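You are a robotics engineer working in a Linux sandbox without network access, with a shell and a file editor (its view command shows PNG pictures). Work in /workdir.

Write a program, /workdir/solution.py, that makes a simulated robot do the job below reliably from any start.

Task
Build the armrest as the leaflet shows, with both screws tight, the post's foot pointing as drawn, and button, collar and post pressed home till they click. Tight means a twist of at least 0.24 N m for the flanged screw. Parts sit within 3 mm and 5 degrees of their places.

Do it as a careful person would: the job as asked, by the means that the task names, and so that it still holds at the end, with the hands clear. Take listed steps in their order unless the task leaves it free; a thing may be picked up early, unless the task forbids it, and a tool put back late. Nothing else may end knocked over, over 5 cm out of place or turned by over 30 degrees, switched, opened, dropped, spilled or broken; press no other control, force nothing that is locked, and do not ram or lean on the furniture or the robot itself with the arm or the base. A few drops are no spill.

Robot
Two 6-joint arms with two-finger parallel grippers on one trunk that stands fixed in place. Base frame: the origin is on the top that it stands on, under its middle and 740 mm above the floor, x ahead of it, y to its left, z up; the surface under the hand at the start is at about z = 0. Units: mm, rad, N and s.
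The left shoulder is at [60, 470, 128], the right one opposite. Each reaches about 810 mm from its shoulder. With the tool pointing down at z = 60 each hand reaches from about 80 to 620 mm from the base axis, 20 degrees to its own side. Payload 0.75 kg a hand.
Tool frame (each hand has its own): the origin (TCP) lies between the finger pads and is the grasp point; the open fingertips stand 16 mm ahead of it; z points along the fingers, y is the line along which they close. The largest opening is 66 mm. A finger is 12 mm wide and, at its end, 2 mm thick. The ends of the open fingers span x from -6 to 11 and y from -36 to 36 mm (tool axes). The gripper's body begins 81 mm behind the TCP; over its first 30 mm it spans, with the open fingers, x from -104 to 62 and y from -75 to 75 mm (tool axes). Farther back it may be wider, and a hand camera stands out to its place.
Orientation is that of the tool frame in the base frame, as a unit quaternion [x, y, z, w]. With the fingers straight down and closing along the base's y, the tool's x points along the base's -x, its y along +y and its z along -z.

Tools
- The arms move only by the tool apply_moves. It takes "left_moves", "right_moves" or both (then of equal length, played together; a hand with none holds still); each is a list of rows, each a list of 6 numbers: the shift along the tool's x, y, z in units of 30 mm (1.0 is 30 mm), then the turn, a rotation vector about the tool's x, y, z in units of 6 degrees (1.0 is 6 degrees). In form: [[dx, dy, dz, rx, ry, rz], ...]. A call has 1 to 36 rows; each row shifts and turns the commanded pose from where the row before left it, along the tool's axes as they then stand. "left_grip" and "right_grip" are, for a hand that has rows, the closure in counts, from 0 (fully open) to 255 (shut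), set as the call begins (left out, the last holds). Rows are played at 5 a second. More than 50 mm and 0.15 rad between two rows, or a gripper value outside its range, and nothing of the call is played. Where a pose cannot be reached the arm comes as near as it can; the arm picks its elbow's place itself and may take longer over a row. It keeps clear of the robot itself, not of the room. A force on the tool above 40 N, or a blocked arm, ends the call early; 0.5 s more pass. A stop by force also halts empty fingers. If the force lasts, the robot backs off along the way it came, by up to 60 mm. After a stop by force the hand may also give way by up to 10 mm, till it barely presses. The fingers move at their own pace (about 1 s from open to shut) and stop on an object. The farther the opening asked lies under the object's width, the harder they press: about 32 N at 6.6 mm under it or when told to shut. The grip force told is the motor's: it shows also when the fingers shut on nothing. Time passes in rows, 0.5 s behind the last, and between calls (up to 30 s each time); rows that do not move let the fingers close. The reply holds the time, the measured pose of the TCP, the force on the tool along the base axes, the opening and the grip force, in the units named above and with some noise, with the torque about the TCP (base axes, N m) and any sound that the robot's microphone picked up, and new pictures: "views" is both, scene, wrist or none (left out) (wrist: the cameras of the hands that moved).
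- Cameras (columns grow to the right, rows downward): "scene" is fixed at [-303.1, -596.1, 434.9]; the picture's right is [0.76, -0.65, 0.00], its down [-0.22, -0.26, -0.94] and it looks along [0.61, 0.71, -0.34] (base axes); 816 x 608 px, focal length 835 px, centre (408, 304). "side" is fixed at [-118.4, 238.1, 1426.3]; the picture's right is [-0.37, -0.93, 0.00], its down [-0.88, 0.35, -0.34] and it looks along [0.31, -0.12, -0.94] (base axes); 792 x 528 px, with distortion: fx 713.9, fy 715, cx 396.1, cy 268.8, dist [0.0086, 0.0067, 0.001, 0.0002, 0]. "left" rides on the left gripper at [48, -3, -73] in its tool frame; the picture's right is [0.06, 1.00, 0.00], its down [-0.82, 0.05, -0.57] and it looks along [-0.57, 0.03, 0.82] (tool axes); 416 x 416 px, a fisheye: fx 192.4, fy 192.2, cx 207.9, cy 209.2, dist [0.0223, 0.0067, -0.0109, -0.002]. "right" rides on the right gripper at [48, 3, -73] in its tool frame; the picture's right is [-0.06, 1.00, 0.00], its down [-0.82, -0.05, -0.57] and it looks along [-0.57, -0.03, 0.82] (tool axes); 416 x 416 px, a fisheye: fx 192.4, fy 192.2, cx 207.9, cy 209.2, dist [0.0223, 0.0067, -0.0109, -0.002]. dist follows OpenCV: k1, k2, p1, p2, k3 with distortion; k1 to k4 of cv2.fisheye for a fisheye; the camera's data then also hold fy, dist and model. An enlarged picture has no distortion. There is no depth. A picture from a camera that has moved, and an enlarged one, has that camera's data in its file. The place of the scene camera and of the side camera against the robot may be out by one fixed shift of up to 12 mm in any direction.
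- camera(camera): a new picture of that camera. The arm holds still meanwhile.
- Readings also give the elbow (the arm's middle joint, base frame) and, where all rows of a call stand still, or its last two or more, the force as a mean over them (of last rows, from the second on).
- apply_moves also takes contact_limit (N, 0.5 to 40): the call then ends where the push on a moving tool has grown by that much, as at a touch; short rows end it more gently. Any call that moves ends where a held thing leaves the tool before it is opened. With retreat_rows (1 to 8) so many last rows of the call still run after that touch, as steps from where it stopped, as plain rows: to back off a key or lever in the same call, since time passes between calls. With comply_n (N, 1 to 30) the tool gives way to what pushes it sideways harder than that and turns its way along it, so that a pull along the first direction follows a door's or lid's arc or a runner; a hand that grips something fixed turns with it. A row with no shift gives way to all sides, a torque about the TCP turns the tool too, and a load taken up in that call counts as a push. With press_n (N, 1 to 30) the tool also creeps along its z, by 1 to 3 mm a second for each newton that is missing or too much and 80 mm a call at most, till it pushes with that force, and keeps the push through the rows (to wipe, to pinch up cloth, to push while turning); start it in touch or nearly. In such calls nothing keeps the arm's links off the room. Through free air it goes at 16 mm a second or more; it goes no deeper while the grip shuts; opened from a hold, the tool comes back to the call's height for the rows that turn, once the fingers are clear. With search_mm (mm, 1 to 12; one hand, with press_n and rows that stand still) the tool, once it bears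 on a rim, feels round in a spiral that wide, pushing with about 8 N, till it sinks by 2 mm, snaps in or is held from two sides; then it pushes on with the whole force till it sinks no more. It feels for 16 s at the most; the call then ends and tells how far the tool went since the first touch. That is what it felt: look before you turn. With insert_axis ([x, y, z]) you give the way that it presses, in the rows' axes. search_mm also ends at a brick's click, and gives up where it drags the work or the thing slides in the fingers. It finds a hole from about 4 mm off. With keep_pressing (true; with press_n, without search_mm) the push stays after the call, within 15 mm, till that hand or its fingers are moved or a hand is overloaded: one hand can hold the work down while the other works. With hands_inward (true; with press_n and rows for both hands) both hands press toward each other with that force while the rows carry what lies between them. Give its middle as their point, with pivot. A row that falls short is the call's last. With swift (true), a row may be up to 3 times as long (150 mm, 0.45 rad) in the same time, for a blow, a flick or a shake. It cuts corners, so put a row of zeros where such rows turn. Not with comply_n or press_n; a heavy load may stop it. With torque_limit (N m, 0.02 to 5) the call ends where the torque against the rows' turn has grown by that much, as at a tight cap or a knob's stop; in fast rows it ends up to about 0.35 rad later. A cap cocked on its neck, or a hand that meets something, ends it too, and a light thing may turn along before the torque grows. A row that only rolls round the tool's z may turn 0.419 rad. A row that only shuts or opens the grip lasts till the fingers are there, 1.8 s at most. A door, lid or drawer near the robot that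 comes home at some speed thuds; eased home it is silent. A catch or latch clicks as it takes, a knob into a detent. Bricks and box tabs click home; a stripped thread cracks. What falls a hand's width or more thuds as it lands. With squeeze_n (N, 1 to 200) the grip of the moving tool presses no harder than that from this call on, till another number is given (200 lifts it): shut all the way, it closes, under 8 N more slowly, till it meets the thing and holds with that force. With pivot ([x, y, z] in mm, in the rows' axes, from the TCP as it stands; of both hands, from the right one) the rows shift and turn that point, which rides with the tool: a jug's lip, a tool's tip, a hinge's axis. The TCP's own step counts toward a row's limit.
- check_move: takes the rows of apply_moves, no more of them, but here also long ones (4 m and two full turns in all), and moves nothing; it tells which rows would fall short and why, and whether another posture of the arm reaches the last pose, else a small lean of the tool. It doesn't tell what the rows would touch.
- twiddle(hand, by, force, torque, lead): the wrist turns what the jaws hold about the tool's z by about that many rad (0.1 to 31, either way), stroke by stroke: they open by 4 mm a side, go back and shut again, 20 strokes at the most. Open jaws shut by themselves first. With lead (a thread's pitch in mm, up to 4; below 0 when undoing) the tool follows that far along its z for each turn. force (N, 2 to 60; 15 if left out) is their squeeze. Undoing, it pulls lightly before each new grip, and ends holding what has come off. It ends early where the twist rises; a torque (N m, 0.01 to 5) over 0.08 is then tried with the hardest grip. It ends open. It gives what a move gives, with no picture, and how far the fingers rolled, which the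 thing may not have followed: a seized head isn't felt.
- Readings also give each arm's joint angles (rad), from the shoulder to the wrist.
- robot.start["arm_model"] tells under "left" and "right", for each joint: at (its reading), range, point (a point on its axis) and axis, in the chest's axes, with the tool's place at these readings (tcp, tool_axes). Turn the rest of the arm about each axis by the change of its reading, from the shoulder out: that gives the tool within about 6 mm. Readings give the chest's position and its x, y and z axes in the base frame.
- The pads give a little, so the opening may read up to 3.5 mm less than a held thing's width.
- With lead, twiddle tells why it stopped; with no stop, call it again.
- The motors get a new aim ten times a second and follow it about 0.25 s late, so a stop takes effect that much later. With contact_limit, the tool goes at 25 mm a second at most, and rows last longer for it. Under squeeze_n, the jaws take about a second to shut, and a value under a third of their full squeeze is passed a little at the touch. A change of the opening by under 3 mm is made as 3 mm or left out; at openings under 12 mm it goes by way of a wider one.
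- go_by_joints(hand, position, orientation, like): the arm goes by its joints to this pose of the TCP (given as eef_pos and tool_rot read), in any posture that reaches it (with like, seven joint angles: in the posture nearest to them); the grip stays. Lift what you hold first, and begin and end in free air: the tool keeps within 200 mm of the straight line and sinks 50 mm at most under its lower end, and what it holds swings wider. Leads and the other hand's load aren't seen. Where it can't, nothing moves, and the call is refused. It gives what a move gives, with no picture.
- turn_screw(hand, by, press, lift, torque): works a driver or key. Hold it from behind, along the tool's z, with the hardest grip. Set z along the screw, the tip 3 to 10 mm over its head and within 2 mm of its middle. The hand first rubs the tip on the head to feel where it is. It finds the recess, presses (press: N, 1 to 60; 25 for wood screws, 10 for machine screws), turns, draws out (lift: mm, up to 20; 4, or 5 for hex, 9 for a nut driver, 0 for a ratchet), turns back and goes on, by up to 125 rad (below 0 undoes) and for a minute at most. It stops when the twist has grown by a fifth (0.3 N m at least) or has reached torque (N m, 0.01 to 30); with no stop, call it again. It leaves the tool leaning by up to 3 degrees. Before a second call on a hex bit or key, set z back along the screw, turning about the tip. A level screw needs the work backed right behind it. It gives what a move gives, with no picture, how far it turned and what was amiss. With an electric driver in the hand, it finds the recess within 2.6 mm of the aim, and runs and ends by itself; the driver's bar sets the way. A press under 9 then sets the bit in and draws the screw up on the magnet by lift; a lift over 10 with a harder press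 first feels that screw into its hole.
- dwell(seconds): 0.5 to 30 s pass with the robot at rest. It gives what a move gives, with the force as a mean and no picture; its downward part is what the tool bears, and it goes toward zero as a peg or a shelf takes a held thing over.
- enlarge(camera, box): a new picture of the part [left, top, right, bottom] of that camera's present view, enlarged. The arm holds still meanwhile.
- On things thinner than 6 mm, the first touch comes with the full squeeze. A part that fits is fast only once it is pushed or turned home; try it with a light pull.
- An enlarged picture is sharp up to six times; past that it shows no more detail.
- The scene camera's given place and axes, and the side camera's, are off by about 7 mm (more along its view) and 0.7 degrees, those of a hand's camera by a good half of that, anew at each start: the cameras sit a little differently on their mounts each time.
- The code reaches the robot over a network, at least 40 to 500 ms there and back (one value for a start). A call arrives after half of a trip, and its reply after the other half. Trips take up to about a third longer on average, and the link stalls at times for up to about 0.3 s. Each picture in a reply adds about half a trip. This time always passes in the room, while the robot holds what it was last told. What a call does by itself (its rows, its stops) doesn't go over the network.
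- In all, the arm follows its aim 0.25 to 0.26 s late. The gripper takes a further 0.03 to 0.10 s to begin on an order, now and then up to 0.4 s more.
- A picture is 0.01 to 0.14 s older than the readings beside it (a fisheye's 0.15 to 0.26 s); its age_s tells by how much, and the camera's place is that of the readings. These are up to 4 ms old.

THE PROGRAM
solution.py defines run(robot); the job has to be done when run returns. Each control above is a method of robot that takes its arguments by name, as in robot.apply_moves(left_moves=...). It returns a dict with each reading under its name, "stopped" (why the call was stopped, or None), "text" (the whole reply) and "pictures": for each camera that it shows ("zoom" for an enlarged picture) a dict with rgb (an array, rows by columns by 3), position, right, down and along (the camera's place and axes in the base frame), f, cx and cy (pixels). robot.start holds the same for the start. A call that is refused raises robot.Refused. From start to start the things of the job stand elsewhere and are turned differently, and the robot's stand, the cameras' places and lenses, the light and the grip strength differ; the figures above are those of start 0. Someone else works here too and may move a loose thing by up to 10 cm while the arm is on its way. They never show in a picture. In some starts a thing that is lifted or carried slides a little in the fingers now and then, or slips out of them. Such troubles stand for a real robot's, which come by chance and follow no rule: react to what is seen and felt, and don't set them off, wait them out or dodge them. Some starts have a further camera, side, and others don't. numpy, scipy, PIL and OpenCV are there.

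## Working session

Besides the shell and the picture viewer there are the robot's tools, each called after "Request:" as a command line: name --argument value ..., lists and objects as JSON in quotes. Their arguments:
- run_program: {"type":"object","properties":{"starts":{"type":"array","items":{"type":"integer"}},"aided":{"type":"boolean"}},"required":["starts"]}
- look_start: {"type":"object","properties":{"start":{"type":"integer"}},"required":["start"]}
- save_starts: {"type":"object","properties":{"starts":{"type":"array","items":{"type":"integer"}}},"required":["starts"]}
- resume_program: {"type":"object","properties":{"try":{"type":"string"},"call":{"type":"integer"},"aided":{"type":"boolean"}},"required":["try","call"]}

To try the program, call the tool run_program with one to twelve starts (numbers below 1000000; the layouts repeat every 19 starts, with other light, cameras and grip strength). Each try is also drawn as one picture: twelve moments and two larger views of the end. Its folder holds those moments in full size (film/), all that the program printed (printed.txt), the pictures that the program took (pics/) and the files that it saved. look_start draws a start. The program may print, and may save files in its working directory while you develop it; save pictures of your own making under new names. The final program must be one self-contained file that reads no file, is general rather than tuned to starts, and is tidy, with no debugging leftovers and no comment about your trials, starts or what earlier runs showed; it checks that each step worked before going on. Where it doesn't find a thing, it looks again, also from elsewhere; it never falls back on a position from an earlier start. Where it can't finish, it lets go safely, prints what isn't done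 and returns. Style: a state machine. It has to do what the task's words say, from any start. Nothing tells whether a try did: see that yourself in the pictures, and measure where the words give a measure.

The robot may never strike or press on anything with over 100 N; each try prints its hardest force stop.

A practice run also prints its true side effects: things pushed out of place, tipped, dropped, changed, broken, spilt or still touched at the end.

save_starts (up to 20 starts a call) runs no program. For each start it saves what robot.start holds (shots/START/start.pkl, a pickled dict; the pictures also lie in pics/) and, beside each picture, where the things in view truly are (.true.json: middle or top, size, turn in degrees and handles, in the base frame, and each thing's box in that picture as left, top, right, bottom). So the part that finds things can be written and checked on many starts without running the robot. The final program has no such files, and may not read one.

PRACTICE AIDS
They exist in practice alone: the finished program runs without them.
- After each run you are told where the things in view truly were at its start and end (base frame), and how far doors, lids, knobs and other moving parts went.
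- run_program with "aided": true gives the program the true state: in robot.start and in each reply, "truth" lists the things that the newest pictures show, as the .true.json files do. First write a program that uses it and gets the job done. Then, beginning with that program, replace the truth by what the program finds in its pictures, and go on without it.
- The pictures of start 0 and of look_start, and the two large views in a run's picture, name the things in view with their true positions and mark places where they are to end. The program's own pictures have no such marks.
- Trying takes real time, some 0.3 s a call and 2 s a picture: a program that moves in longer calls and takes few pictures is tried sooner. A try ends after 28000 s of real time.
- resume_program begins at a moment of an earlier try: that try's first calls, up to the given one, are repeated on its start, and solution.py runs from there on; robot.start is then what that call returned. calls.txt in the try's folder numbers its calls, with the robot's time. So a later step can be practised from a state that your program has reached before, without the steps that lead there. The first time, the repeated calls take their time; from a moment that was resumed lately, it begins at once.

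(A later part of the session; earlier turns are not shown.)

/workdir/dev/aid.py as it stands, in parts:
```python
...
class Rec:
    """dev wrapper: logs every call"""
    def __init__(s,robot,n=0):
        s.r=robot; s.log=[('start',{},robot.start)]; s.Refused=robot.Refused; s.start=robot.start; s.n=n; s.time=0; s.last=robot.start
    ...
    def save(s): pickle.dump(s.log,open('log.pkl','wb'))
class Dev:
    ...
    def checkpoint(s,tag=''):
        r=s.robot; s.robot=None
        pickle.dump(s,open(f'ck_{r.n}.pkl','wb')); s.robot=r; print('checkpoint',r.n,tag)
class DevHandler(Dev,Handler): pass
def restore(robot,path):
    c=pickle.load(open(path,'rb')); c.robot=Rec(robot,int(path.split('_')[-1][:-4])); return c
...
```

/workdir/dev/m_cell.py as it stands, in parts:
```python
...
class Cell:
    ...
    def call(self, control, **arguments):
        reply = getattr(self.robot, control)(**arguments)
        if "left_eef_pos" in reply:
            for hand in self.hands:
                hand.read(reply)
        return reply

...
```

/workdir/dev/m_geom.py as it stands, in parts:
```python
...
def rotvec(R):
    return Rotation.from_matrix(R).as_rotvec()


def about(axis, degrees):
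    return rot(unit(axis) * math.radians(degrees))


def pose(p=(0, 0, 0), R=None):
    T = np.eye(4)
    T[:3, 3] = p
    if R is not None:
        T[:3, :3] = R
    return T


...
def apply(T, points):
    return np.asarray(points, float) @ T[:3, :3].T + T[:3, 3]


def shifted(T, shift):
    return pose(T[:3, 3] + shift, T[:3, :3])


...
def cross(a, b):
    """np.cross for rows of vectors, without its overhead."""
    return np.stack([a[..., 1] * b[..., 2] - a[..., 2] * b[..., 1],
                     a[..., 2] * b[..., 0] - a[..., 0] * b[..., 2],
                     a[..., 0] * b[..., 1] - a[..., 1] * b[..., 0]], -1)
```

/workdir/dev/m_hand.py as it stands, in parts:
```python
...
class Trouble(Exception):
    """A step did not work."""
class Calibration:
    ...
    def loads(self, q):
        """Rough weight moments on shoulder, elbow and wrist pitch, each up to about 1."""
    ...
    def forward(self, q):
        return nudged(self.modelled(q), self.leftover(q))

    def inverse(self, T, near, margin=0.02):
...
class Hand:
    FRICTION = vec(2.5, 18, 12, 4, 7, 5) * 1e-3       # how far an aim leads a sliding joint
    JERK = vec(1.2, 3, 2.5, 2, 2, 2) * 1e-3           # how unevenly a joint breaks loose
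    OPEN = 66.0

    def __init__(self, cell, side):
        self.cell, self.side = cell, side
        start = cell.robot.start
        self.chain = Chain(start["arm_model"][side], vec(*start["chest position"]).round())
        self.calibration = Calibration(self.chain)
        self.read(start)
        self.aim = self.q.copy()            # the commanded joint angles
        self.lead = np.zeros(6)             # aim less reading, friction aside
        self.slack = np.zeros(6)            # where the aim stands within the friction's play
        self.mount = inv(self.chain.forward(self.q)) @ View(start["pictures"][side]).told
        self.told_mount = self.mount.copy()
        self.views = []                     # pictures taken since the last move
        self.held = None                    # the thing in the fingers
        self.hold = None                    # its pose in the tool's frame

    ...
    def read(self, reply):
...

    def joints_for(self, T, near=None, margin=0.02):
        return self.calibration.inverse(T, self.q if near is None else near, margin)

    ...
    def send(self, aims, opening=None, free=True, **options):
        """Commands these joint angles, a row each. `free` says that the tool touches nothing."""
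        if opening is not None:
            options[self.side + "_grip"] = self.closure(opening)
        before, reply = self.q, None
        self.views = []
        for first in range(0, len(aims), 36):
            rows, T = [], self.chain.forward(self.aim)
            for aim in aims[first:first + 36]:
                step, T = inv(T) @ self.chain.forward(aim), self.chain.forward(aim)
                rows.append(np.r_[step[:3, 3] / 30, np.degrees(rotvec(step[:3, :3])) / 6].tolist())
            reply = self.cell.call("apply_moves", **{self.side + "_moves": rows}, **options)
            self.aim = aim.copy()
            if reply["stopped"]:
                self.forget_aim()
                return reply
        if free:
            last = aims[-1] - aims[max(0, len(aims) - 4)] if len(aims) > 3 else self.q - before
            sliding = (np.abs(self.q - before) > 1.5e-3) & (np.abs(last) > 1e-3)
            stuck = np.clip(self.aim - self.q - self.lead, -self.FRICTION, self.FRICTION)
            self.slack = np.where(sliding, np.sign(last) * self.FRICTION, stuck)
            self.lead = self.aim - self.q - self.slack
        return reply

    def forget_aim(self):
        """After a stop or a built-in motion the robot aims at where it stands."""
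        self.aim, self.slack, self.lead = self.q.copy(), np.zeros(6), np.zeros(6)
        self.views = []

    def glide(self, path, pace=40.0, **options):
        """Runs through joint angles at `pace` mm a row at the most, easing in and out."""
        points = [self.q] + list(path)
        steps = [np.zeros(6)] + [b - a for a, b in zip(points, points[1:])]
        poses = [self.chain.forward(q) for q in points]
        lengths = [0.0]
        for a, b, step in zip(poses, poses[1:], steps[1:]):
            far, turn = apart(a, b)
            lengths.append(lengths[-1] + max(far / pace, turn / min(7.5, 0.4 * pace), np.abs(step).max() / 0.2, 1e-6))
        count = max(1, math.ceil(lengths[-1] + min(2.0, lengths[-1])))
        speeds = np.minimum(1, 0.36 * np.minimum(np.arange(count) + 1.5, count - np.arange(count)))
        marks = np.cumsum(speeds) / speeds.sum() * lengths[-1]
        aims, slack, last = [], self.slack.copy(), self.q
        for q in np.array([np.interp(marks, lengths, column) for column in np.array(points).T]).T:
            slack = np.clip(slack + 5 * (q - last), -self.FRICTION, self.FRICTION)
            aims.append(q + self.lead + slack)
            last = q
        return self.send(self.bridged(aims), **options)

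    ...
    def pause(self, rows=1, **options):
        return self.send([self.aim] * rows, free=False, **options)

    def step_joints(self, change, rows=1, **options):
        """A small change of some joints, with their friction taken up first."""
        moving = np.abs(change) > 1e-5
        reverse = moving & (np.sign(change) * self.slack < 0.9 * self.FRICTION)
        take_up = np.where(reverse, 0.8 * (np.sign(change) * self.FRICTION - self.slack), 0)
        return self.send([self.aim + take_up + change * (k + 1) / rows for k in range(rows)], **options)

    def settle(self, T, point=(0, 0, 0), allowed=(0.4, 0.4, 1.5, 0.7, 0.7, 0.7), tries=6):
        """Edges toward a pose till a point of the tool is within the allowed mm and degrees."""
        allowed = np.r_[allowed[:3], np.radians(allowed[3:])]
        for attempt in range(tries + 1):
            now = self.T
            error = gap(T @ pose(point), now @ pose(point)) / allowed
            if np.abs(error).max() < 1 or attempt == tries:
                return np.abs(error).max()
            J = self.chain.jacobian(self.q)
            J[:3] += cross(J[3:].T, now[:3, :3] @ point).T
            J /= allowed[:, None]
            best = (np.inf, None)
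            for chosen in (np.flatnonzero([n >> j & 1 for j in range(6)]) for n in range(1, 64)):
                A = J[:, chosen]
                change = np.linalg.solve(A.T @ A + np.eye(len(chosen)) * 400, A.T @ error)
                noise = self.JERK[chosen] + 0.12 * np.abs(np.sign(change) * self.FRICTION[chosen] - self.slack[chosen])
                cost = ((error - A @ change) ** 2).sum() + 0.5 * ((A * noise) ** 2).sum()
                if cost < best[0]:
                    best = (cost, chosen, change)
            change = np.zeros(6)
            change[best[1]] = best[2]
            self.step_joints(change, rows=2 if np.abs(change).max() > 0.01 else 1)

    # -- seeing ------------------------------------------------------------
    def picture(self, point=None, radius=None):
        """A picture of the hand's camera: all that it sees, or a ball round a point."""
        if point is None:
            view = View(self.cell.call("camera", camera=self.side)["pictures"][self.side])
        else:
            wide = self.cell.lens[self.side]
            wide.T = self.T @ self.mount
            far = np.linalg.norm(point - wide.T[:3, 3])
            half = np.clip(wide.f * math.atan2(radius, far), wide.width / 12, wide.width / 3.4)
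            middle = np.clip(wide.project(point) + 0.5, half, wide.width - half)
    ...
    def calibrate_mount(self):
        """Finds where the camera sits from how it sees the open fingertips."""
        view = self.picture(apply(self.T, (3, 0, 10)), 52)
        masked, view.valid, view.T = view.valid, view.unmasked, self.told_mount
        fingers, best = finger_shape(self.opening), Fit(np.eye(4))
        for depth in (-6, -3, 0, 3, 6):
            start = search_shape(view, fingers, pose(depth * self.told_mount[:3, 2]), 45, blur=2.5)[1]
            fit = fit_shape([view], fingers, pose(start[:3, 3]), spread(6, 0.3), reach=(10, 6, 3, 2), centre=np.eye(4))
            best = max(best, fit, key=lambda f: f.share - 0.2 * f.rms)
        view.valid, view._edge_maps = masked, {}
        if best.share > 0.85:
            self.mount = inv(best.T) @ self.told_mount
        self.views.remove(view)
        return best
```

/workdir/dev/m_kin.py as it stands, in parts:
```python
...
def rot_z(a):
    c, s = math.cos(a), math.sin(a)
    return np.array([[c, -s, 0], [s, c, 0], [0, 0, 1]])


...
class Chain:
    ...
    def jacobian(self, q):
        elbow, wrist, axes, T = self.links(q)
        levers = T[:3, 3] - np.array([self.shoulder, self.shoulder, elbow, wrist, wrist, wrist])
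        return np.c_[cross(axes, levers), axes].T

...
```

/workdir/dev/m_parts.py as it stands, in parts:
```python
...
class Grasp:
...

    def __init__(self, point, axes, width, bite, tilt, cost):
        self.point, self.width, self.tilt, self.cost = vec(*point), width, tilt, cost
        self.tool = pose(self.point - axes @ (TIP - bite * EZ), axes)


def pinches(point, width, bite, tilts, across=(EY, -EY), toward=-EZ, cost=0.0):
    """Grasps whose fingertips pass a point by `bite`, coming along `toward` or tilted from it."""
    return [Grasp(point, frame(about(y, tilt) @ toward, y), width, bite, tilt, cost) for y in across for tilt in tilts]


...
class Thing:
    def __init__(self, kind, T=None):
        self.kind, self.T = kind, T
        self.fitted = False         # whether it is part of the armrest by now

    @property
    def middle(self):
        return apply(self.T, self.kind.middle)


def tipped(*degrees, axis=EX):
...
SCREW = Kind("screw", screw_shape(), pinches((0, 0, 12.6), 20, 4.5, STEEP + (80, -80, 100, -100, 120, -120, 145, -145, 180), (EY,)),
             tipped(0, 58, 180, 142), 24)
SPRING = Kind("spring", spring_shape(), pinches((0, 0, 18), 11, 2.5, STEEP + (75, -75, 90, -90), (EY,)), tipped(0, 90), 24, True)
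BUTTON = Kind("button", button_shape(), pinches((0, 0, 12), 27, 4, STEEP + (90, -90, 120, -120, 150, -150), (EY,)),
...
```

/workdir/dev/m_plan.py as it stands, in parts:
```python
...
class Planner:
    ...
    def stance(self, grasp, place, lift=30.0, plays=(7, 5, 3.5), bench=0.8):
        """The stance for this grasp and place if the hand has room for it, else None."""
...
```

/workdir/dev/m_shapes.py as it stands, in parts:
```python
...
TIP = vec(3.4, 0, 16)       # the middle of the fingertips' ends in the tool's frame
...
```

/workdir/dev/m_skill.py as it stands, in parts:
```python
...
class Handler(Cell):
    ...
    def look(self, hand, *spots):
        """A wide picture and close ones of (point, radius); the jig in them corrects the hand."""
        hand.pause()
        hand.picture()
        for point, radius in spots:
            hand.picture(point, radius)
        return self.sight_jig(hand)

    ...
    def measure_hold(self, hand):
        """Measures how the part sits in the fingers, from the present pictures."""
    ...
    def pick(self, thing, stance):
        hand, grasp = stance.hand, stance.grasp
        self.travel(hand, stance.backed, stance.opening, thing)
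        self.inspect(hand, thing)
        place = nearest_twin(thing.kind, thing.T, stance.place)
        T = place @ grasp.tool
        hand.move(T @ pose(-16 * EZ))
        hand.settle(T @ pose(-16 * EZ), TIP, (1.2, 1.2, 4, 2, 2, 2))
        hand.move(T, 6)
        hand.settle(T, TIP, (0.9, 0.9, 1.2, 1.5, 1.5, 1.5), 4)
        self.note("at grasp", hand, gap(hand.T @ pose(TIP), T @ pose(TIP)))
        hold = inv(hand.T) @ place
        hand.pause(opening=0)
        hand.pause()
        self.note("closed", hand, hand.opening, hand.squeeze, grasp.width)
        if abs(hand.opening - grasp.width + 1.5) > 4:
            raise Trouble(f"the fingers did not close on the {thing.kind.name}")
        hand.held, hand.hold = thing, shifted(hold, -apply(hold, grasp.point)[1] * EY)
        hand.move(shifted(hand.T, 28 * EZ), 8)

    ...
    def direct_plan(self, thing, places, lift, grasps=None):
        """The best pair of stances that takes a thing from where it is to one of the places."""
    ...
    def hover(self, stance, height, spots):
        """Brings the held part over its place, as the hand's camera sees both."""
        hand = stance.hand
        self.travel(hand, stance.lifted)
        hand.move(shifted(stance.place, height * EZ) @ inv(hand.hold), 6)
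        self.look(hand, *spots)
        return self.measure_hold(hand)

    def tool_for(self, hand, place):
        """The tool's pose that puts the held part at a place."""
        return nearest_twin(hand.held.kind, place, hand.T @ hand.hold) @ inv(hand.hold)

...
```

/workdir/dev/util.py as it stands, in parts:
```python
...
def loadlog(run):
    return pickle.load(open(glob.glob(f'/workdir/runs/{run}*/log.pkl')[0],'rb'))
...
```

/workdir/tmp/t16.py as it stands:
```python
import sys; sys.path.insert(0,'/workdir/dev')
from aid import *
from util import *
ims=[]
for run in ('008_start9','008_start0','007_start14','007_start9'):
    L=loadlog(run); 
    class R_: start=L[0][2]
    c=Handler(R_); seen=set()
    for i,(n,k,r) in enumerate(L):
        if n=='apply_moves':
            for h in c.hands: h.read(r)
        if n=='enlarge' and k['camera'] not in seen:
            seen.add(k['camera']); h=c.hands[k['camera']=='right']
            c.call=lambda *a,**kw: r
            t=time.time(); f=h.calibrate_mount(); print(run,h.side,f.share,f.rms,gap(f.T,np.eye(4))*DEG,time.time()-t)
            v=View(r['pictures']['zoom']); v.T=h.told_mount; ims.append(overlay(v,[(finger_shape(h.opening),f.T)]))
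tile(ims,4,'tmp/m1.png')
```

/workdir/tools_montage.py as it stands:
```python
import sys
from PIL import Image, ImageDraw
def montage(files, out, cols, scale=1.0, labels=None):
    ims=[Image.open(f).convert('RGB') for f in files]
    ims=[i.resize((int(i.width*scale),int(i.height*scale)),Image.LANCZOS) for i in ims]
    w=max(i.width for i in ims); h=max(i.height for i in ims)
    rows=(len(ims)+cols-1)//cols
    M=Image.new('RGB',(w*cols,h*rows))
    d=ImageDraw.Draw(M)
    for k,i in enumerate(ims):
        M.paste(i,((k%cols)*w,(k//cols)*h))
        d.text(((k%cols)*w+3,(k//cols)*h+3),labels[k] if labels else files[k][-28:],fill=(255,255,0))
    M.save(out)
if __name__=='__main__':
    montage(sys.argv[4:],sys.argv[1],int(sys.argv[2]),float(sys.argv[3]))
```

View /workdir/tmp/m1.png

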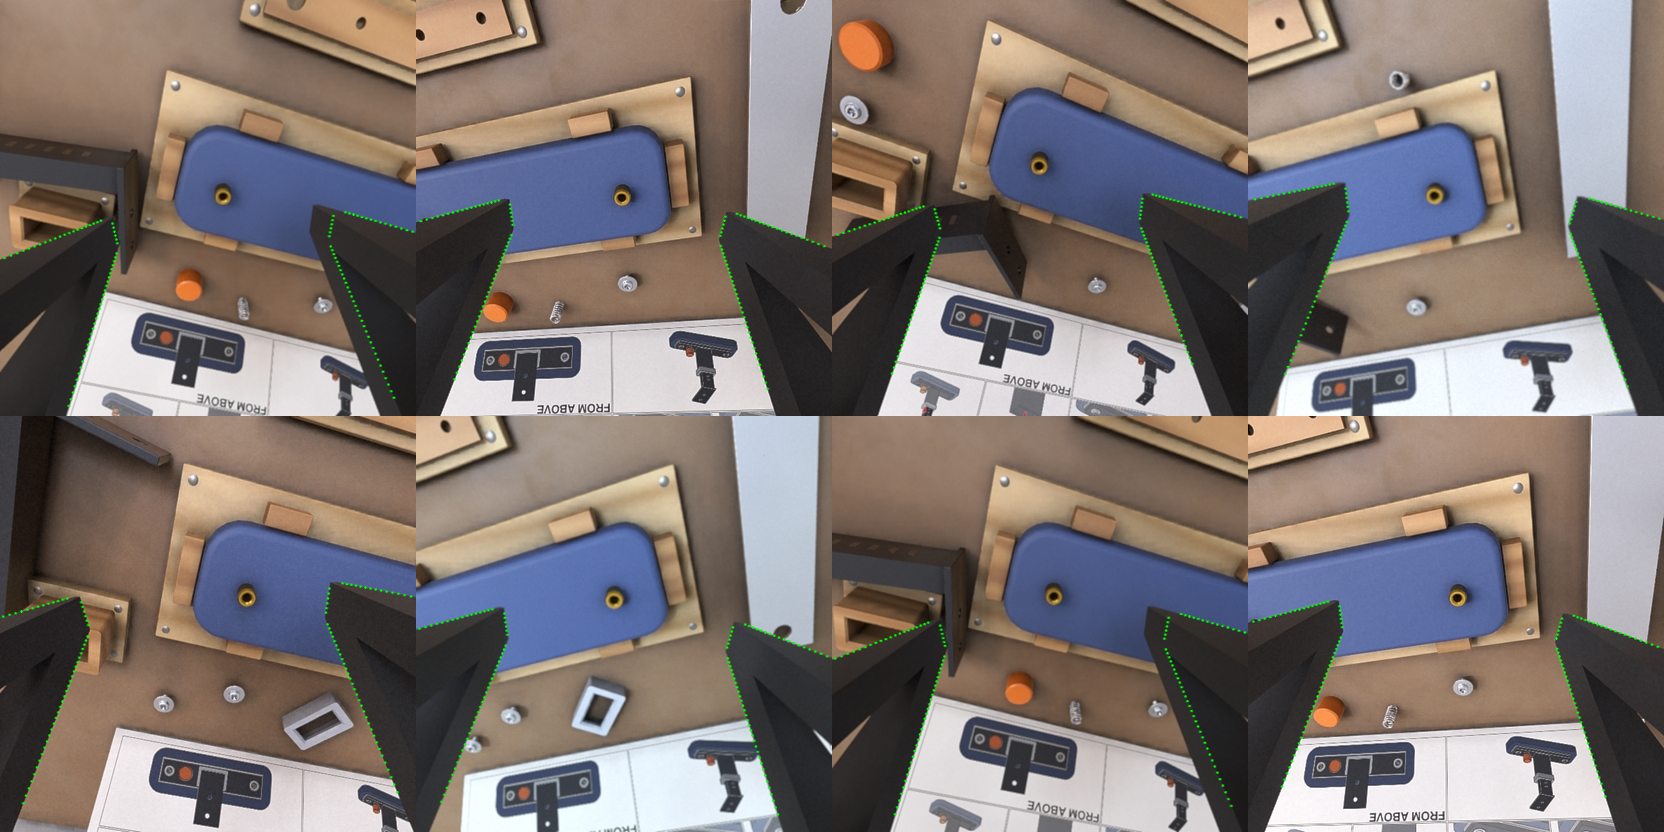

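```bash
cd /workdir; cat > tmp/t17.py <<'E'
import sys; sys.path.insert(0,'/workdir/dev')
from aid import *
from util import *
import matplotlib; matplotlib.use('Agg'); import matplotlib.pyplot as plt
E
python3 tmp/t17.py 2>&1 | tail -1; cat > tmp/t17.py <<'E'
import sys; sys.path.insert(0,'/workdir/dev')
from aid import *
from util import *
def series(run,side):
    L=loadlog(run); st=L[0][2]
    class R_: start=st
    c=Handler(R_); h=c.hands[side=='right']; ch=h.chain; aim=h.q.copy(); out=[]
    for i,(n,k,r) in enumerate(L):
        if n=='twiddle': break
        if n=='apply_moves' and side+'_moves' in k:
            T=ch.forward(aim); A=[aim]
            for row in k[side+'_moves']:
                T=T@pose(np.array(row[:3])*30,rot(np.radians(np.array(row[3:])*6))); A.append(ch.inverse(T,A[-1],-1))
            q=h.q.copy(); h.read(r); out.append((np.array(A),q,h.q.copy(),h.force.copy(),h.calibration.loads(h.q).sum(1))); aim=h.q.copy() if r['stopped'] else A[-1]
    return out
if __name__=='__main__':
  for run in ('007_start9','007_start14','008_start0','008_start9'):
    for side in('left','right'):
        S=series(run,side); line=f'{run[-7:]} {side[0]}'
        for j in range(6):
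            rows=[]
            for A,q0,q1,F,ld in S:
                last=A[-1,j]-A[max(0,len(A)-3),j]
                if abs(F[2])<7 and abs(q1[j]-q0[j])>0.006 and abs(last)>2e-3 and np.sign(last)==np.sign(q1[j]-q0[j]): rows.append((np.sign(last),ld[j],(A[-1,j]-q1[j])*1e3))
            R=np.array(rows); X=np.c_[np.ones(len(R)),R[:,0]]; b=np.linalg.lstsq(X,R[:,2],rcond=None)[0]
            line+=' | %5.1f±%4.1f s%.1f'%(b[0],b[1],np.std(R[:,2]-X@b))
        print(line)
E
python3 tmp/t17.py
```

```text
ModuleNotFoundError: No module named 'matplotlib'
_start9 l |  -1.0± 0.8 s3.1 |  -1.7±12.3 s2.9 |  -1.5± 5.5 s3.7 |   0.0± 2.3 s3.5 |   0.3± 3.4 s3.3 |  -0.5± 1.9 s3.6
_start9 r |   0.9± 1.3 s3.2 |  -4.0±16.3 s6.7 |  -0.3± 6.7 s4.7 |   3.7± 1.8 s1.7 |  -4.3± 1.5 s4.6 |  -0.6± 3.0 s3.4
start14 l |   0.5± 0.8 s3.3 |  -1.3±13.2 s2.3 |  -1.4± 5.8 s2.5 |  -8.3± 2.3 s2.2 |   0.4± 4.5 s3.5 |   4.4± 2.4 s6.5
start14 r |   0.6±-0.2 s4.9 |  -0.3±16.8 s4.9 |  -3.1± 8.7 s3.1 |   6.2± 1.6 s2.9 |   1.7± 6.1 s1.8 |  -1.5± 3.7 s5.7
_start0 l |  -0.6± 1.9 s3.4 |  -5.9±16.3 s7.0 |   0.5± 7.8 s6.1 |  -1.5± 4.6 s7.8 |  -1.0± 5.0 s5.3 |  -2.5± 2.9 s5.1
_start0 r |   0.2± 0.4 s2.8 |  -5.0±16.2 s3.2 |   0.8± 4.8 s2.9 |   1.8± 1.8 s4.4 |  -1.5± 5.0 s4.1 |  -0.1± 4.4 s3.7
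_start9 l |  -1.8± 1.2 s3.9 |  -4.1±16.5 s7.5 |  -1.9± 4.9 s6.8 |  -1.6± 3.9 s5.4 |  -0.7± 3.4 s5.3 |   0.1± 2.7 s4.8
_start9 r |   6.0±-4.5 s10.0 |  -0.4±16.1 s4.6 |  -3.4± 7.5 s7.6 |   7.7± 7.7 s1.2 |   2.1± 2.2 s5.3 |   2.6± 9.1 s10.2
```

```bash
cd /workdir; python3 - <<'E'
s=open('dev/m_hand.py').read()
s=s.replace("for depth in (-6, -3, 0, 3, 6):","for depth in np.arange(-15, 16, 2.5):").replace("best.share > 0.85","best.share > 0.92")
open('dev/m_hand.py','w').write(s)
E
python3 tmp/t16.py | cut -c1-120; cp solution.py tmp/sol_008.py; cat > solution.py <<'E'
import sys; sys.path.insert(0,'/workdir/dev')
from aid import *
def run(robot):
    b=Rec(robot); c=DevHandler(b); L,R=c.hands
    h=R; q=h.joints_for(pose((350,-150,110),about(EZ,30)@DOWN)); h.glide(list(np.linspace(h.q,q,13)[1:])); h.pause(4)
    for j,step,n in((0,1.5,4),(1,5,5),(2,3,4),(3,3,4),(4,3,4),(5,4,3)):
        out=[]; cross_=[]
        for s in [1]*n+[-1]*(2*n+2)+[1]*(n+2):
            q0=h.q.copy(); aim=h.aim+s*step*1e-3*np.eye(6)[j]; h.send([aim],free=False); q1=h.q.copy(); h.pause(2)
            out.append('%s%.1f/%.1f'%('+' if s>0 else '-',s*(q1-q0)[j]*1e3,s*(h.q-q0)[j]*1e3)); cross_.append(np.delete(h.q-q0,j)*1e3)
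        print(j,step,' '.join(out)); print('    other max',np.abs(cross_).max(0))
    b.save()
E
```

```text
008_start9 right 0.9541984732824428 0.2424380042309636 [-7.66  0.42  8.38 -0.23  0.02 -0.38] 0.17572999000549316
008_start9 left 1.0 0.20051693305099413 [-3.33 -0.78  2.51  0.6  -0.11  0.37] 0.16213655471801758
008_start0 right 0.9606299212598425 0.25977375959393 [-3.   -1.71  6.77 -0.25 -0.28  0.29] 0.15691685676574707
008_start0 left 0.9915254237288136 0.25622177918312516 [ 3.75  2.01 -1.36  0.06  0.1   0.07] 0.1616992950439453
007_start14 right 0.9823008849557522 0.2227081639353699 [ 5.3  -0.92 -4.79 -0.52 -0.12  0.04] 0.1559908390045166
007_start14 left 0.9916666666666667 0.24991596582742281 [-3.66 -1.   -1.55  0.06 -0.41  0.54] 0.14858198165893555
007_start9 right 0.9609375 0.2239032994669668 [-7.67  0.44  8.44 -0.25 -0.01 -0.38] 0.1559293270111084
007_start9 left 0.9918032786885246 0.14612768345050448 [-3.33 -0.78  2.48  0.61 -0.11  0.38] 0.15414881706237793
```

Request:
run_program --starts '[0,9]'

```text
start 0: the program ran to its end; ended at 237 s after 242 calls; force stops 0; side effects: none; picture: runs/009_start0/film.png
truly, at the start (base frame, mm): backing plate middle [335.0, 240.0, 24.0], turned 0.0 degrees; arm sleeve middle [313.0, 434.0, 50.0], turned 164.0 degrees; button spring middle [269.0, 114.0, 13.0], turned -168.0 degrees; flanged screw middle [470.0, 62.0, 9.0], turned 33.0 degrees; flanged screw middle [369.0, -191.0, 9.0], turned -156.0 degrees; height button middle [323.0, -183.0, 11.0], turned -7.0 degrees; guide collar middle [120.0, -142.0, 9.0], turned 159.0 degrees; arm post middle [483.0, -111.0, 24.0], turned 1.0 degrees; arm pad middle [345.0, 35.0, 31.0], turned -90.0 degrees; cross screwdriver middle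 [435.0, -284.0, 15.0], turned -24.0 degrees; leaflet middle [629.0, 75.0, 133.0], turned -90.0 degrees
truly, at the end (base frame, mm): backing plate middle [335.0, 240.0, 24.0], turned 0.0 degrees; arm sleeve middle [313.0, 434.0, 50.0], turned 164.0 degrees; button spring middle [269.0, 114.0, 13.0], turned -168.0 degrees; flanged screw middle [470.0, 62.0, 9.0], turned 33.0 degrees; flanged screw middle [369.0, -191.0, 9.0], turned -156.0 degrees; height button middle [323.0, -183.0, 11.0], turned -7.0 degrees; guide collar middle [120.0, -142.0, 9.0], turned 159.0 degrees; arm post middle [483.0, -111.0, 24.0], turned 1.0 degrees; cross screwdriver middle [435.0, -284.0, 15.0], turned -24.0 degrees; arm pad middle [345.0, 35.0, 31.0], turned -90.0 degrees; leaflet middle [629.0, 75.0, 133.0], turned -90.0 degrees; marker pen middle [655.0, -405.0, 9.0], turned -105.0 degrees
0 1.5 +-0.1/-0.1 +-0.1/-0.1 +-0.1/-0.0 +0.0/0.1 --0.3/-0.2 -0.0/-0.2 -0.4/0.4 -1.2/1.5 -0.1/0.1 -2.2/2.3 -0.1/0.7 -1.8/2.0 -1.8/2.2 -0.3/0.9 +-0.3/-0.7 +-0.1/0.0 +-0.1/-0.3 +0.0/0.1 +0.2/1.1 +2.1/2.2
    other max [1.39 3.5  1.32 3.   3.61]
1 5 +0.0/0.8 +0.1/0.2 +5.0/5.4 +2.1/2.2 +10.3/10.4 --0.4/-0.5 -0.0/0.0 --0.0/-0.4 -0.2/0.4 --0.1/0.1 -0.3/0.7 -0.4/1.3 -4.4/5.3 -0.2/1.3 -6.2/7.2 -1.1/2.3 -5.5/6.5 +-0.3/-0.6 +-1.2/-1.2 +-0.1/-0.4 +0.0/0.0 +-0.1/-0.1 +0.1/0.2 +0.1/0.2
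    other max [1.43 1.66 3.61 4.68 2.89]
2 3 +0.1/0.3 +0.6/0.4 +0.2/0.6 +7.0/6.8 --1.0/-1.6 -1.6/1.7 -0.1/1.0 -4.1/4.5 -2.8/4.7 -3.5/4.0 -4.6/4.9 -1.4/1.7 -1.6/1.4 -0.2/0.5 +-0.1/-1.1 +1.2/2.0 +0.0/-0.5 +0.1/0.8 +6.0/6.3 +0.9/1.2
    other max [0.41 1.61 1.51 3.96 0.17]
3 3 +0.0/0.1 +-0.1/-0.0 +6.9/7.3 +0.0/0.1 --0.0/-0.0 -0.0/0.1 -5.0/5.1 --0.0/-0.0 --0.0/-0.0 -5.2/5.3 -6.7/6.6 --0.0/0.0 -6.0/6.0 -0.6/0.6 +0.0/0.0 +0.0/0.0 +0.0/0.1 +7.8/8.1 +0.0/0.0 +0.0/0.0
    other max [0.6  0.85 1.38 0.52 3.02]
4 3 +0.1/0.1 +-0.5/-0.6 +7.4/7.6 +0.0/-0.3 --0.3/-0.3 --0.0/0.0 -0.1/-0.0 -0.1/0.4 -0.1/0.1 -10.3/11.6 --0.0/0.4 --0.4/-0.4 -0.1/2.0 -0.2/0.3 +0.4/0.1 +-0.1/-0.6 +-1.3/-1.3 +0.3/0.4 +0.0/-0.4 +0.9/2.3
    other max [0.7  0.83 1.67 7.79 3.44]
5 4 +0.0/-0.0 +4.9/4.9 +-0.0/-0.0 --0.0/-0.0 --0.0/-0.0 --1.6/0.0 -5.3/5.5 --0.0/-0.0 -8.9/8.9 -1.2/1.5 -3.3/3.3 +0.0/0.0 +0.0/0.0 +4.9/4.9 +-0.2/-0.2 +5.3/5.3
    other max [0.37 0.53 1.52 6.12 3.32]

start 9: the program ran to its end; ended at 214 s after 242 calls; force stops 0; side effects: none; picture: runs/009_start9/film.png
truly, at the start (base frame, mm): backing plate middle [335.0, 290.0, 24.0], turned 0.0 degrees; arm sleeve middle [336.0, 374.0, 50.0], turned 179.0 degrees; button spring middle [481.0, 67.0, 13.0], turned 84.0 degrees; flanged screw middle [454.0, 152.0, 9.0], turned -2.0 degrees; flanged screw middle [192.0, -148.0, 9.0], turned 110.0 degrees; height button middle [466.0, 1.0, 11.0], turned -86.0 degrees; guide collar middle [141.0, -27.0, 9.0], turned 25.0 degrees; arm post middle [403.0, -144.0, 22.0], turned -82.0 degrees; arm pad middle [345.0, 85.0, 31.0], turned -90.0 degrees; cross screwdriver middle [325.0, -226.0, 15.0], turned -4.0 degrees; leaflet middle [614.0, 115.0, 133.0], turned -93.0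 degrees
truly, at the end (base frame, mm): backing plate middle [335.0, 290.0, 24.0], turned 0.0 degrees; arm sleeve middle [336.0, 374.0, 50.0], turned 179.0 degrees; button spring middle [481.0, 67.0, 13.0], turned 84.0 degrees; flanged screw middle [454.0, 152.0, 9.0], turned -2.0 degrees; flanged screw middle [192.0, -148.0, 9.0], turned 110.0 degrees; height button middle [466.0, 1.0, 11.0], turned -86.0 degrees; guide collar middle [141.0, -27.0, 9.0], turned 25.0 degrees; arm post middle [403.0, -144.0, 22.0], turned -82.0 degrees; cross screwdriver middle [325.0, -226.0, 15.0], turned -4.0 degrees; arm pad middle [345.0, 85.0, 31.0], turned -90.0 degrees; leaflet middle [614.0, 115.0, 133.0], turned -93.0 degrees; marker pen middle [655.0, -355.0, 9.0], turned -105.0 degrees
0 1.5 +-0.3/-0.3 +0.1/0.5 +0.2/0.2 +0.2/0.2 -0.1/0.1 --0.1/0.0 --0.1/-0.1 -1.8/2.3 -2.7/2.7 -0.2/0.3 -1.5/1.6 -1.8/1.9 -0.1/0.1 -3.2/3.2 +-0.1/-0.2 +-0.0/0.1 +-0.0/0.3 +0.2/0.3 +2.3/2.5 +0.4/0.4
    other max [1.18 1.71 0.85 5.38 5.07]
1 5 +-0.0/-0.3 +-0.1/-0.0 +-0.1/0.9 +3.3/3.5 +0.8/0.9 --0.1/-0.3 --0.0/0.0 --0.6/-0.5 --0.1/-0.1 -0.2/0.9 -0.6/1.4 -0.4/0.4 -6.2/6.9 -0.1/0.8 -4.4/6.0 -3.2/3.6 -3.3/4.1 +-1.5/-2.4 +-0.2/-0.1 +-0.1/-0.4 +0.1/-0.3 +0.1/0.3 +-0.3/0.0 +0.1/0.4
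    other max [3.22 1.87 2.08 6.98 2.  ]
2 3 +0.5/1.7 +4.8/5.1 +0.3/1.6 +-0.0/0.1 -1.1/1.4 -0.2/2.1 -1.5/1.4 -1.6/3.1 -0.6/0.7 -1.0/1.3 -3.3/5.5 -2.7/3.0 -0.3/1.5 -0.7/1.1 +-0.1/0.1 +0.0/0.1 +0.6/0.6 +-0.0/0.2 +0.2/1.3 +7.2/9.1
    other max [0.65 1.74 2.86 6.37 1.68]
3 3 +0.0/-0.4 +2.6/2.6 +1.3/1.3 +2.3/2.3 --0.0/-0.0 -0.0/0.1 --0.1/0.1 -0.0/0.0 -1.7/11.0 --0.5/-0.4 --0.0/-0.0 --0.0/0.0 -8.9/10.4 -0.0/0.0 +0.2/0.0 +0.1/0.1 +3.4/3.3 +-0.0/1.3 +2.8/4.0 +2.0/2.1
    other max [0.59 0.78 1.3  3.67 2.46]
4 3 +0.0/0.1 +0.0/0.0 +-1.2/-1.3 +0.1/0.1 -0.1/-0.0 --0.0/-0.1 -0.0/-0.6 --2.6/-2.1 -2.3/2.4 --0.6/-0.0 -10.7/12.4 --0.0/-0.0 -1.3/1.4 -0.1/-0.0 +0.0/-0.1 +-2.2/-3.5 +0.1/0.3 +-0.5/4.3 +0.1/0.1 +0.0/0.3
    other max [1.12 1.01 4.58 2.34 2.87]
5 4 +-0.0/-0.5 +4.4/4.5 +6.4/6.8 --0.0/-0.1 -1.5/2.0 --0.0/1.8 -7.8/8.0 -3.9/3.9 --0.0/-0.0 -0.2/0.2 -10.1/12.1 +-0.2/-0.3 +0.6/0.5 +4.7/4.7 +0.0/0.0 +2.5/2.5
    other max [0.75 0.55 1.52 3.4  3.81]
```

```bash
cd /workdir
cat > solution.py <<'E'
import sys; sys.path.insert(0,'/workdir/dev')
from aid import *
def run(robot):
    c=restore(robot,'/workdir/runs/008_start0/ck_123.pkl'); b=c.robot; h=c.hands[1]
    def rel(tag):
        P=inv(c.jig)@h.T@h.hold; print(tag,'t',b.time,'tip',P[:3,3],'axis',P[:3,2],'F',h.force,'w',h.opening,b.last['right_wrist_torque'])
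    def see():
        h.views=[]; c.look(h,(apply(c.jig,(0,-85,56)),26)); c.measure_hold(h); rel('seen')
    try:
        rel('start')
        r=h.send([h.aim]*2,free=False,press_n=8,search_mm=4); h.forget_aim(); rel('searched')
        h.pause(2); rel('paused'); see()
        c.checkpoint('searched')
        r=c.call('twiddle',hand=h.side,by=4,lead=1.0); h.forget_aim(); rel('twiddled'); see()
    finally: b.save()
E
```

```text
(no output)
```

Request:
resume_program --try "008_start0" --call 123

```text
start 0: the program ran to its end; ended at 226 s after 9 calls; force stops 0; side effects: none; picture: runs/010_start0/film.png
truly, at the start (base frame, mm): backing plate middle [335.0, 240.0, 24.0], turned 0.0 degrees; arm sleeve middle [313.0, 434.0, 50.0], turned 164.0 degrees; button spring middle [269.0, 114.0, 13.0], turned -168.0 degrees; flanged screw middle [470.0, 62.0, 9.0], turned 33.0 degrees; flanged screw middle [369.0, -191.0, 9.0], turned -156.0 degrees; height button middle [323.0, -183.0, 11.0], turned -7.0 degrees; guide collar middle [120.0, -142.0, 9.0], turned 159.0 degrees; arm post middle [483.0, -111.0, 24.0], turned 1.0 degrees; arm pad middle [345.0, 35.0, 31.0], turned -90.0 degrees; cross screwdriver middle [435.0, -284.0, 15.0], turned -24.0 degrees; leaflet middle [629.0, 75.0, 133.0], turned -90.0 degrees
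truly, at the end (base frame, mm): backing plate middle [346.0, 36.0, 40.0], turned -90.0 degrees; arm sleeve middle [347.0, 37.0, 92.0], turned -90.0 degrees; button spring middle [269.0, 114.0, 13.0], turned -168.0 degrees; flanged screw middle [470.0, 62.0, 9.0], turned 33.0 degrees; flanged screw middle [345.0, -47.0, 53.0], turned 68.0 degrees; height button middle [323.0, -183.0, 11.0], turned -7.0 degrees; guide collar middle [120.0, -142.0, 9.0], turned 159.0 degrees; arm post middle [483.0, -111.0, 24.0], turned 1.0 degrees; arm pad middle [346.0, 36.0, 31.0], turned -90.0 degrees; cross screwdriver middle [435.0, -284.0, 15.0], turned -24.0 degrees; leaflet middle [629.0, 75.0, 133.0], turned -90.0 degrees; insulating tape middle [635.0, 515.0, 10.0], turned -90.0 degrees
start t 0 tip [  1.86 -84.02  49.52] axis [-0.01 -0.01  1.  ] F [ 4.6  6.  -0.8] w 18.5 [-0.16, 0.15, -0.02]
  [124 apply_moves] None right joints allow a turn about the tool's z of: [3.316, -2.618] | the right tool went since the first touch: [-1.7, 6.4, -1.8]
searched t 168.7 tip [  1.81 -75.37  47.76] axis [-0.05 -0.06  1.  ] F [ 0.31 -0.67  9.2 ] w 16.5 [-0.04, -0.21, -0.03]
paused t 169.8 tip [  2.01 -75.11  47.84] axis [-0.05 -0.06  1.  ] F [ -7.69 -10.9   10.66] w 16.5 [-0.11, -0.12, -0.06]
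128 171s hold r screw share 0.61 n 52 rms 0.56 moved [-0.28 -3.81  4.71 -5.99 -0.45 -0.  ] p [346.74 -43.68  52.57] #12
seen t 170.7 tip [  1.74 -78.68  52.57] axis [-0.06  0.04  1.  ] F [-7.32 -9.66 10.33] w 16.5 [-0.12, -0.13, -0.05]
checkpoint 128 searched
  [129 twiddle] the force on the tool changed by as much as was asked; the commanded pose is now the measured one stopped: the force on the tool changed by as much as was asked; the commanded pose is now the measured one | fingers rolled: 0.576 | strokes: 2
twiddled t 224.8 tip [ -2.93 -75.29 113.48] axis [0.09 0.06 0.99] F [-4.2 -6.9 -2.8] w 66.0 [0.14, -0.15, -0.02]
132 226s hold r screw share 0.33 n 22 rms 0.60 moved [ 0.87 -0.52  1.13 -0.64  3.38  0.07] p [343.08 -40.58 114.95] #13
seen t 225.7 tip [ -2.8  -75.07 113.81] axis [0.09 0.06 0.99] F [-4.02 -6.26 -2.73] w 66.0 [0.13, -0.15, 0.02]
```

```bash
cd /workdir; ls runs/010_start0 runs/010_start0/film; python3 tools_montage.py tmp/m1.png 1 1.3 runs/010_start0/n012* runs/010_start0/n013*
```

```text
runs/010_start0:
calls.txt
ck_128.pkl
film
film.png
log.pkl
n012_hold.png
n013_hold.png
pics
printed.txt
solution.py

runs/010_start0/film:
00_0s.png
01_15s.png
02_34s.png
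03_45s.png
04_58s.png
05_70s.png
06_87s.png
07_101s.png
08_118s.png
09_133s.png
10_169s.png
11_226s.png
```

View /workdir/tmp/m1.png

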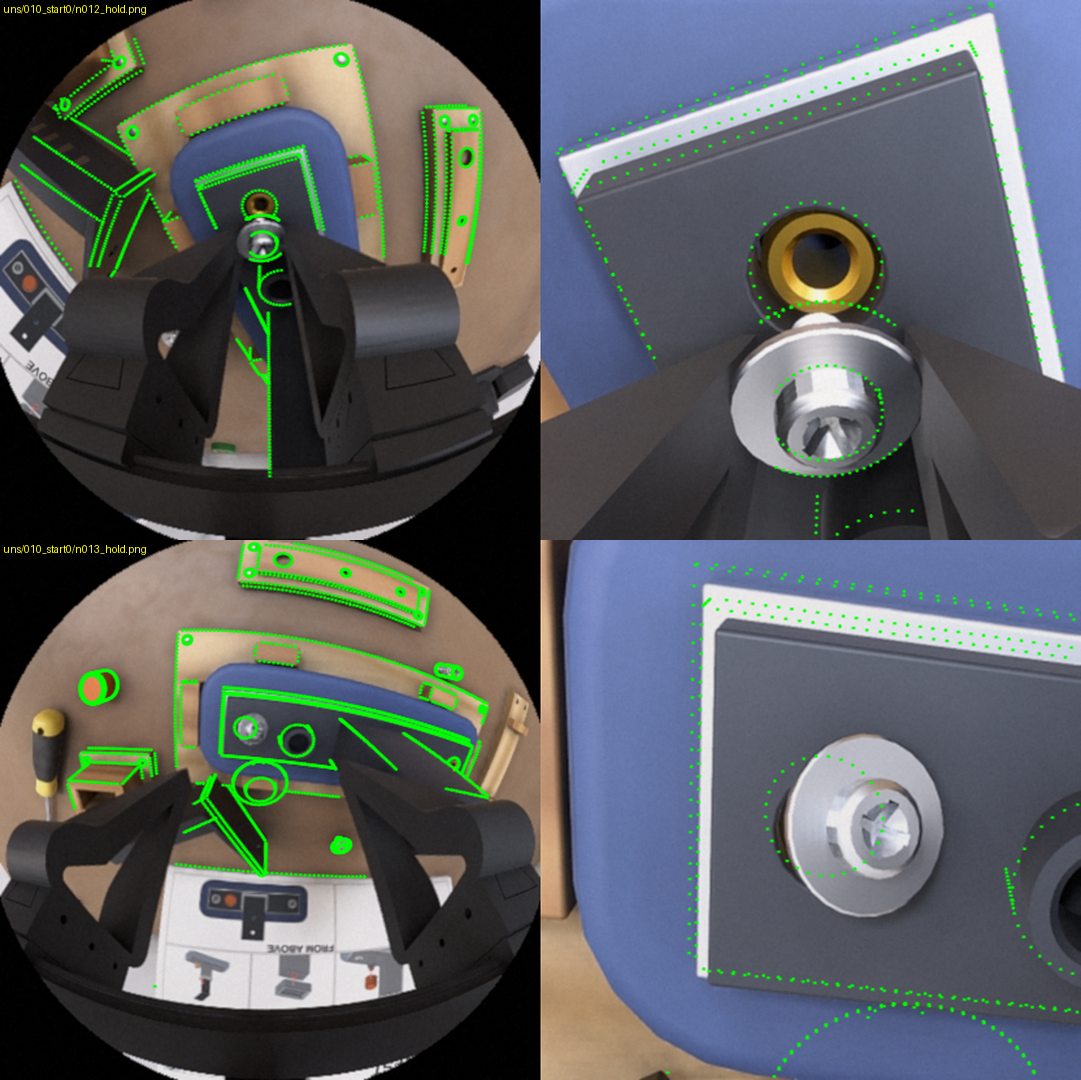

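```bash
cd /workdir
python3 - <<'E'
s=open('dev/m_hand.py').read()
s=s.replace("vec(2.5, 18, 12, 4, 7, 5) * 1e-3 ","vec(1.5, 15, 6, 3, 5, 3.5) * 1e-3").replace("vec(1.2, 3, 2.5, 2, 2, 2) * 1e-3    ","vec(1.3, 2.5, 3, 3.5, 3.5, 3) * 1e-3")
s=s.replace("rows.append(np.r_[step[:3, 3] / 30, np.degrees(rotvec(step[:3, :3])) / 6].tolist())","rows.append(np.r_[step[:3, 3] / 30, np.degrees(rotvec(step[:3, :3])) / 6].round(7).tolist())")
a=s.index("        if free:\n"); b=s.index("        return reply\n\n    def forget_aim")
s=s[:a]+'''        if free and not self.touching:
            last = aims[-1] - aims[max(0, len(aims) - 4)] if len(aims) > 3 else self.q - before
            sliding = (np.abs(self.q - before) > 3e-3) & (np.abs(last) > 1e-3)
            play = self.aim - self.q - self.lead
            expected = np.where(sliding, np.sign(last) * self.FRICTION, np.clip(play, -self.FRICTION, self.FRICTION))
            self.lead = self.lead + (0.75 if len(aims) > 5 else 0.5) * (play - expected)
'''+s[b:]
s=s.replace("        self.slack = np.zeros(6)            # where the aim stands within the friction's play\n","")
s=s.replace("self.aim, self.slack, self.lead = self.q.copy(), np.zeros(6), np.zeros(6)","self.aim = self.q.copy()")
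s=s.replace("aims, slack, last = [], self.slack.copy(), self.q","aims, slack, last = [], np.clip(self.aim - self.q - self.lead, -self.FRICTION, self.FRICTION), self.q")
s=s.replace('''    def joints_for(''','''    @property
    def touching(self):
        return self.force[2] > 7

    def joints_for(''')
a=s.index("    def step_joints"); b=s.index("    # -- seeing")
s=s[:a]+'''    def step_joints(self, change, rows=1, **options):
        """A small change of some joints, with their friction taken up first."""
        goal = self.q + change + self.lead + np.sign(change) * self.FRICTION
        goal = np.where(change > 0, np.maximum(goal, self.aim + change / 2), np.minimum(goal, self.aim + change / 2))
        goal = np.where(change == 0, self.aim, goal)
        return self.send([goal - change * k / rows for k in reversed(range(rows))], **options)

    def sunk(self, depth, point, q=None):
        """The joints after the shoulder alone has lowered a point of the tool by this much."""
        q = (self.q if q is None else q).copy()
        height = apply(self.calibration.forward(q), point)[2] - depth
        for _ in range(2):
            where = apply(self.calibration.forward(q), point)
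            q[1] += (where[2] - height) / ((where - self.chain.shoulder) @ rot_z(q[0])[:, 0])
        return q

    def over(self, T, point, height):
        """The pose from which the shoulder alone lowers the tool onto T."""
        q = self.joints_for(T)
        if q is None:
            raise Trouble(f"the {self.side} hand cannot reach that far")
        return self.calibration.forward(self.sunk(-height, point, q))

    def settle(self, T, point, across, degrees, height=0.0, within=1.5, tries=8):
        """Edges about till a point of the tool, `height` over its goal, would sink onto the goal."""
        allowed = np.r_[across, across, within, np.radians(np.ones(3) * degrees)]
        for attempt in range(tries + 1):
            above = apply(self.T, point)[2] - apply(T, point)[2]
            landing = self.calibration.forward(self.sunk(above, point))
            error = gap(T @ pose(point), landing @ pose(point))
            error[2] = max(height - above, 2.5) if self.touching else height - above
            error /= allowed
            worst = max(math.hypot(*error[:2]), *np.abs(error[2:]))
            if worst < 1 or attempt == tries:
                return worst
            J = self.chain.jacobian(self.q)
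            J[:3] += cross(J[3:].T, self.T[:3, :3] @ point).T
            J[[0, 1, 3, 4, 5]] -= np.outer(J[[0, 1, 3, 4, 5], 1], J[2] / J[2, 1])
            J /= allowed[:, None]
            best = (np.inf, None)
            for chosen in (np.flatnonzero([n >> j & 1 for j in range(6)]) for n in range(1, 64)):
                A = J[:, chosen]
                change = np.linalg.solve(A.T @ A + np.eye(len(chosen)) * 100, A.T @ error)
                cost = ((error - A @ change) ** 2).sum() + 0.35 * ((A * self.JERK[chosen]) ** 2).sum()
                if cost < best[0]:
                    best = (cost, chosen, change)
            change = np.zeros(6)
            change[best[1]] = best[2]
            self.step_joints(change, rows=2 if np.abs(change).max() > 0.012 else 1)

    def lower(self, height, point, force=6.0, tries=6):
        """Sinks a point of the tool to a height, or till the push is `force`; tells how much is left."""
        for _ in range(tries):
            left = apply(self.T, point)[2] - height
            if left < 0.5 or self.force[2] > force:
                break
            change = self.sunk(max(left, 1.5), point) - self.q
            self.step_joints(change, rows=math.ceil(left / 4), free=False)
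        return apply(self.T, point)[2] - height

    def roll(self, radians, step=0.4, sink=0.0, **options):
        """Turns the wrist's last joint alone, while the shoulder's aim sinks by some millimetres."""
        count = math.ceil(abs(radians) / step)
        if sink:
            self.send([self.aim + self.sunk(sink, TIP) - self.q], free=False)
        return self.send([self.aim + radians * (k + 1) / count * np.eye(6)[5] for k in range(count)], free=False, **options)

'''+s[b:]
open('dev/m_hand.py','w').write(s)
s=open('dev/m_skill.py').read()
s=s.replace("hand.settle(T @ pose(-16 * EZ), TIP, (1.2, 1.2, 4, 2, 2, 2))","hand.settle(T @ pose(-16 * EZ), TIP, 1.8, 2, within=4)")
s=s.replace("hand.settle(T, TIP, (0.9, 0.9, 1.2, 1.5, 1.5, 1.5), 4)","hand.settle(T, TIP, 1.0, 1.5, within=1.0)")
open('dev/m_skill.py','w').write(s)
s=open('dev/m_parts.py').read()
s=s.replace("def __init__(self, point, axes, width, bite, tilt, cost):","def __init__(self, point, axes, width, bite, tilt, cost, aside):")
s=s.replace("axes @ (TIP - bite * EZ)","axes @ vec(aside, 0, TIP[2] - bite)").replace("toward=-EZ, cost=0.0):","toward=-EZ, cost=0.0, aside=TIP[0]):").replace("width, bite, tilt, cost) for","width, bite, tilt, cost, aside) for")
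s=s.replace('''SPRING = Kind''','''SCREW_UPRIGHT = pinches((0, 0, 12.6), 20, 3, (0,), (EY,), aside=1.0)
SPRING = Kind''')
open('dev/m_parts.py','w').write(s)
E
cat > solution.py <<'E'
import sys; sys.path.insert(0,'/workdir/dev')
from aid import *
def run(robot):
    c=restore(robot,'/workdir/runs/008_start0/ck_97.pkl'); b=c.robot; h=c.hands[1]
    def rel(tag):
        P=inv(c.jig)@h.T@h.hold; print(tag,b.n,'t',b.time,'tip',P[:3,3],'axis',P[:3,2],'F',h.force,'w',h.opening,b.last['right_wrist_torque'],'roll %.2f'%h.q[5])
    def see():
        h.views=[]; c.look(h,(apply(c.jig,(0,-85,56)),26)); c.measure_hold(h); rel('seen')
    try:
        th=sorted([t for t in c.things if t.kind.name=='screw'],key=lambda t:t.T[1,3])[0]; th.kind=SCREW
        target=c.jig@pose((0,-84.5,50))
        take,leave=c.direct_plan(th,[target@t for t in SCREW.twins],30,SCREW_UPRIGHT)
        pl=Planner(c,h,th); opts=[s for s in (pl.stance(SCREW_UPRIGHT[0],shifted(target,-9*EZ)@t,plays=(4,)) for t in SCREW.twins) if s]
        print('rolls',sorted(round(s.q[5],2) for s in opts))
        leave=min((s for s in opts if s.q[5]>-1.6),key=lambda s:s.q[5])
        c.pick(th,take); h.pause(); h.picture(); h.picture(apply(h.T@h.hold,th.kind.middle),22); c.measure_hold(h); print('hold',h.hold[:3,3],h.hold[:3,2])
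        leave.place=shifted(leave.place,9*EZ)
        c.hover(leave,9,[(apply(c.jig,(0,-40,45)),110),(apply(c.jig,(0,-85,58)),26)]); rel('hover')
        T=c.tool_for(h,target); point=h.hold[:3,3].copy()
        e=h.settle(T,point,0.7,2,height=5,within=2); rel('settled %.1f'%e)
        left=h.lower(44,point); rel('lowered'); see()
        c.checkpoint('lowered')
        for k in range(3):
            h.roll(1.0,0.25); rel('rolled')
        see(); c.checkpoint('rolled')
    finally: b.save()
E
```

```text
(no output)
```

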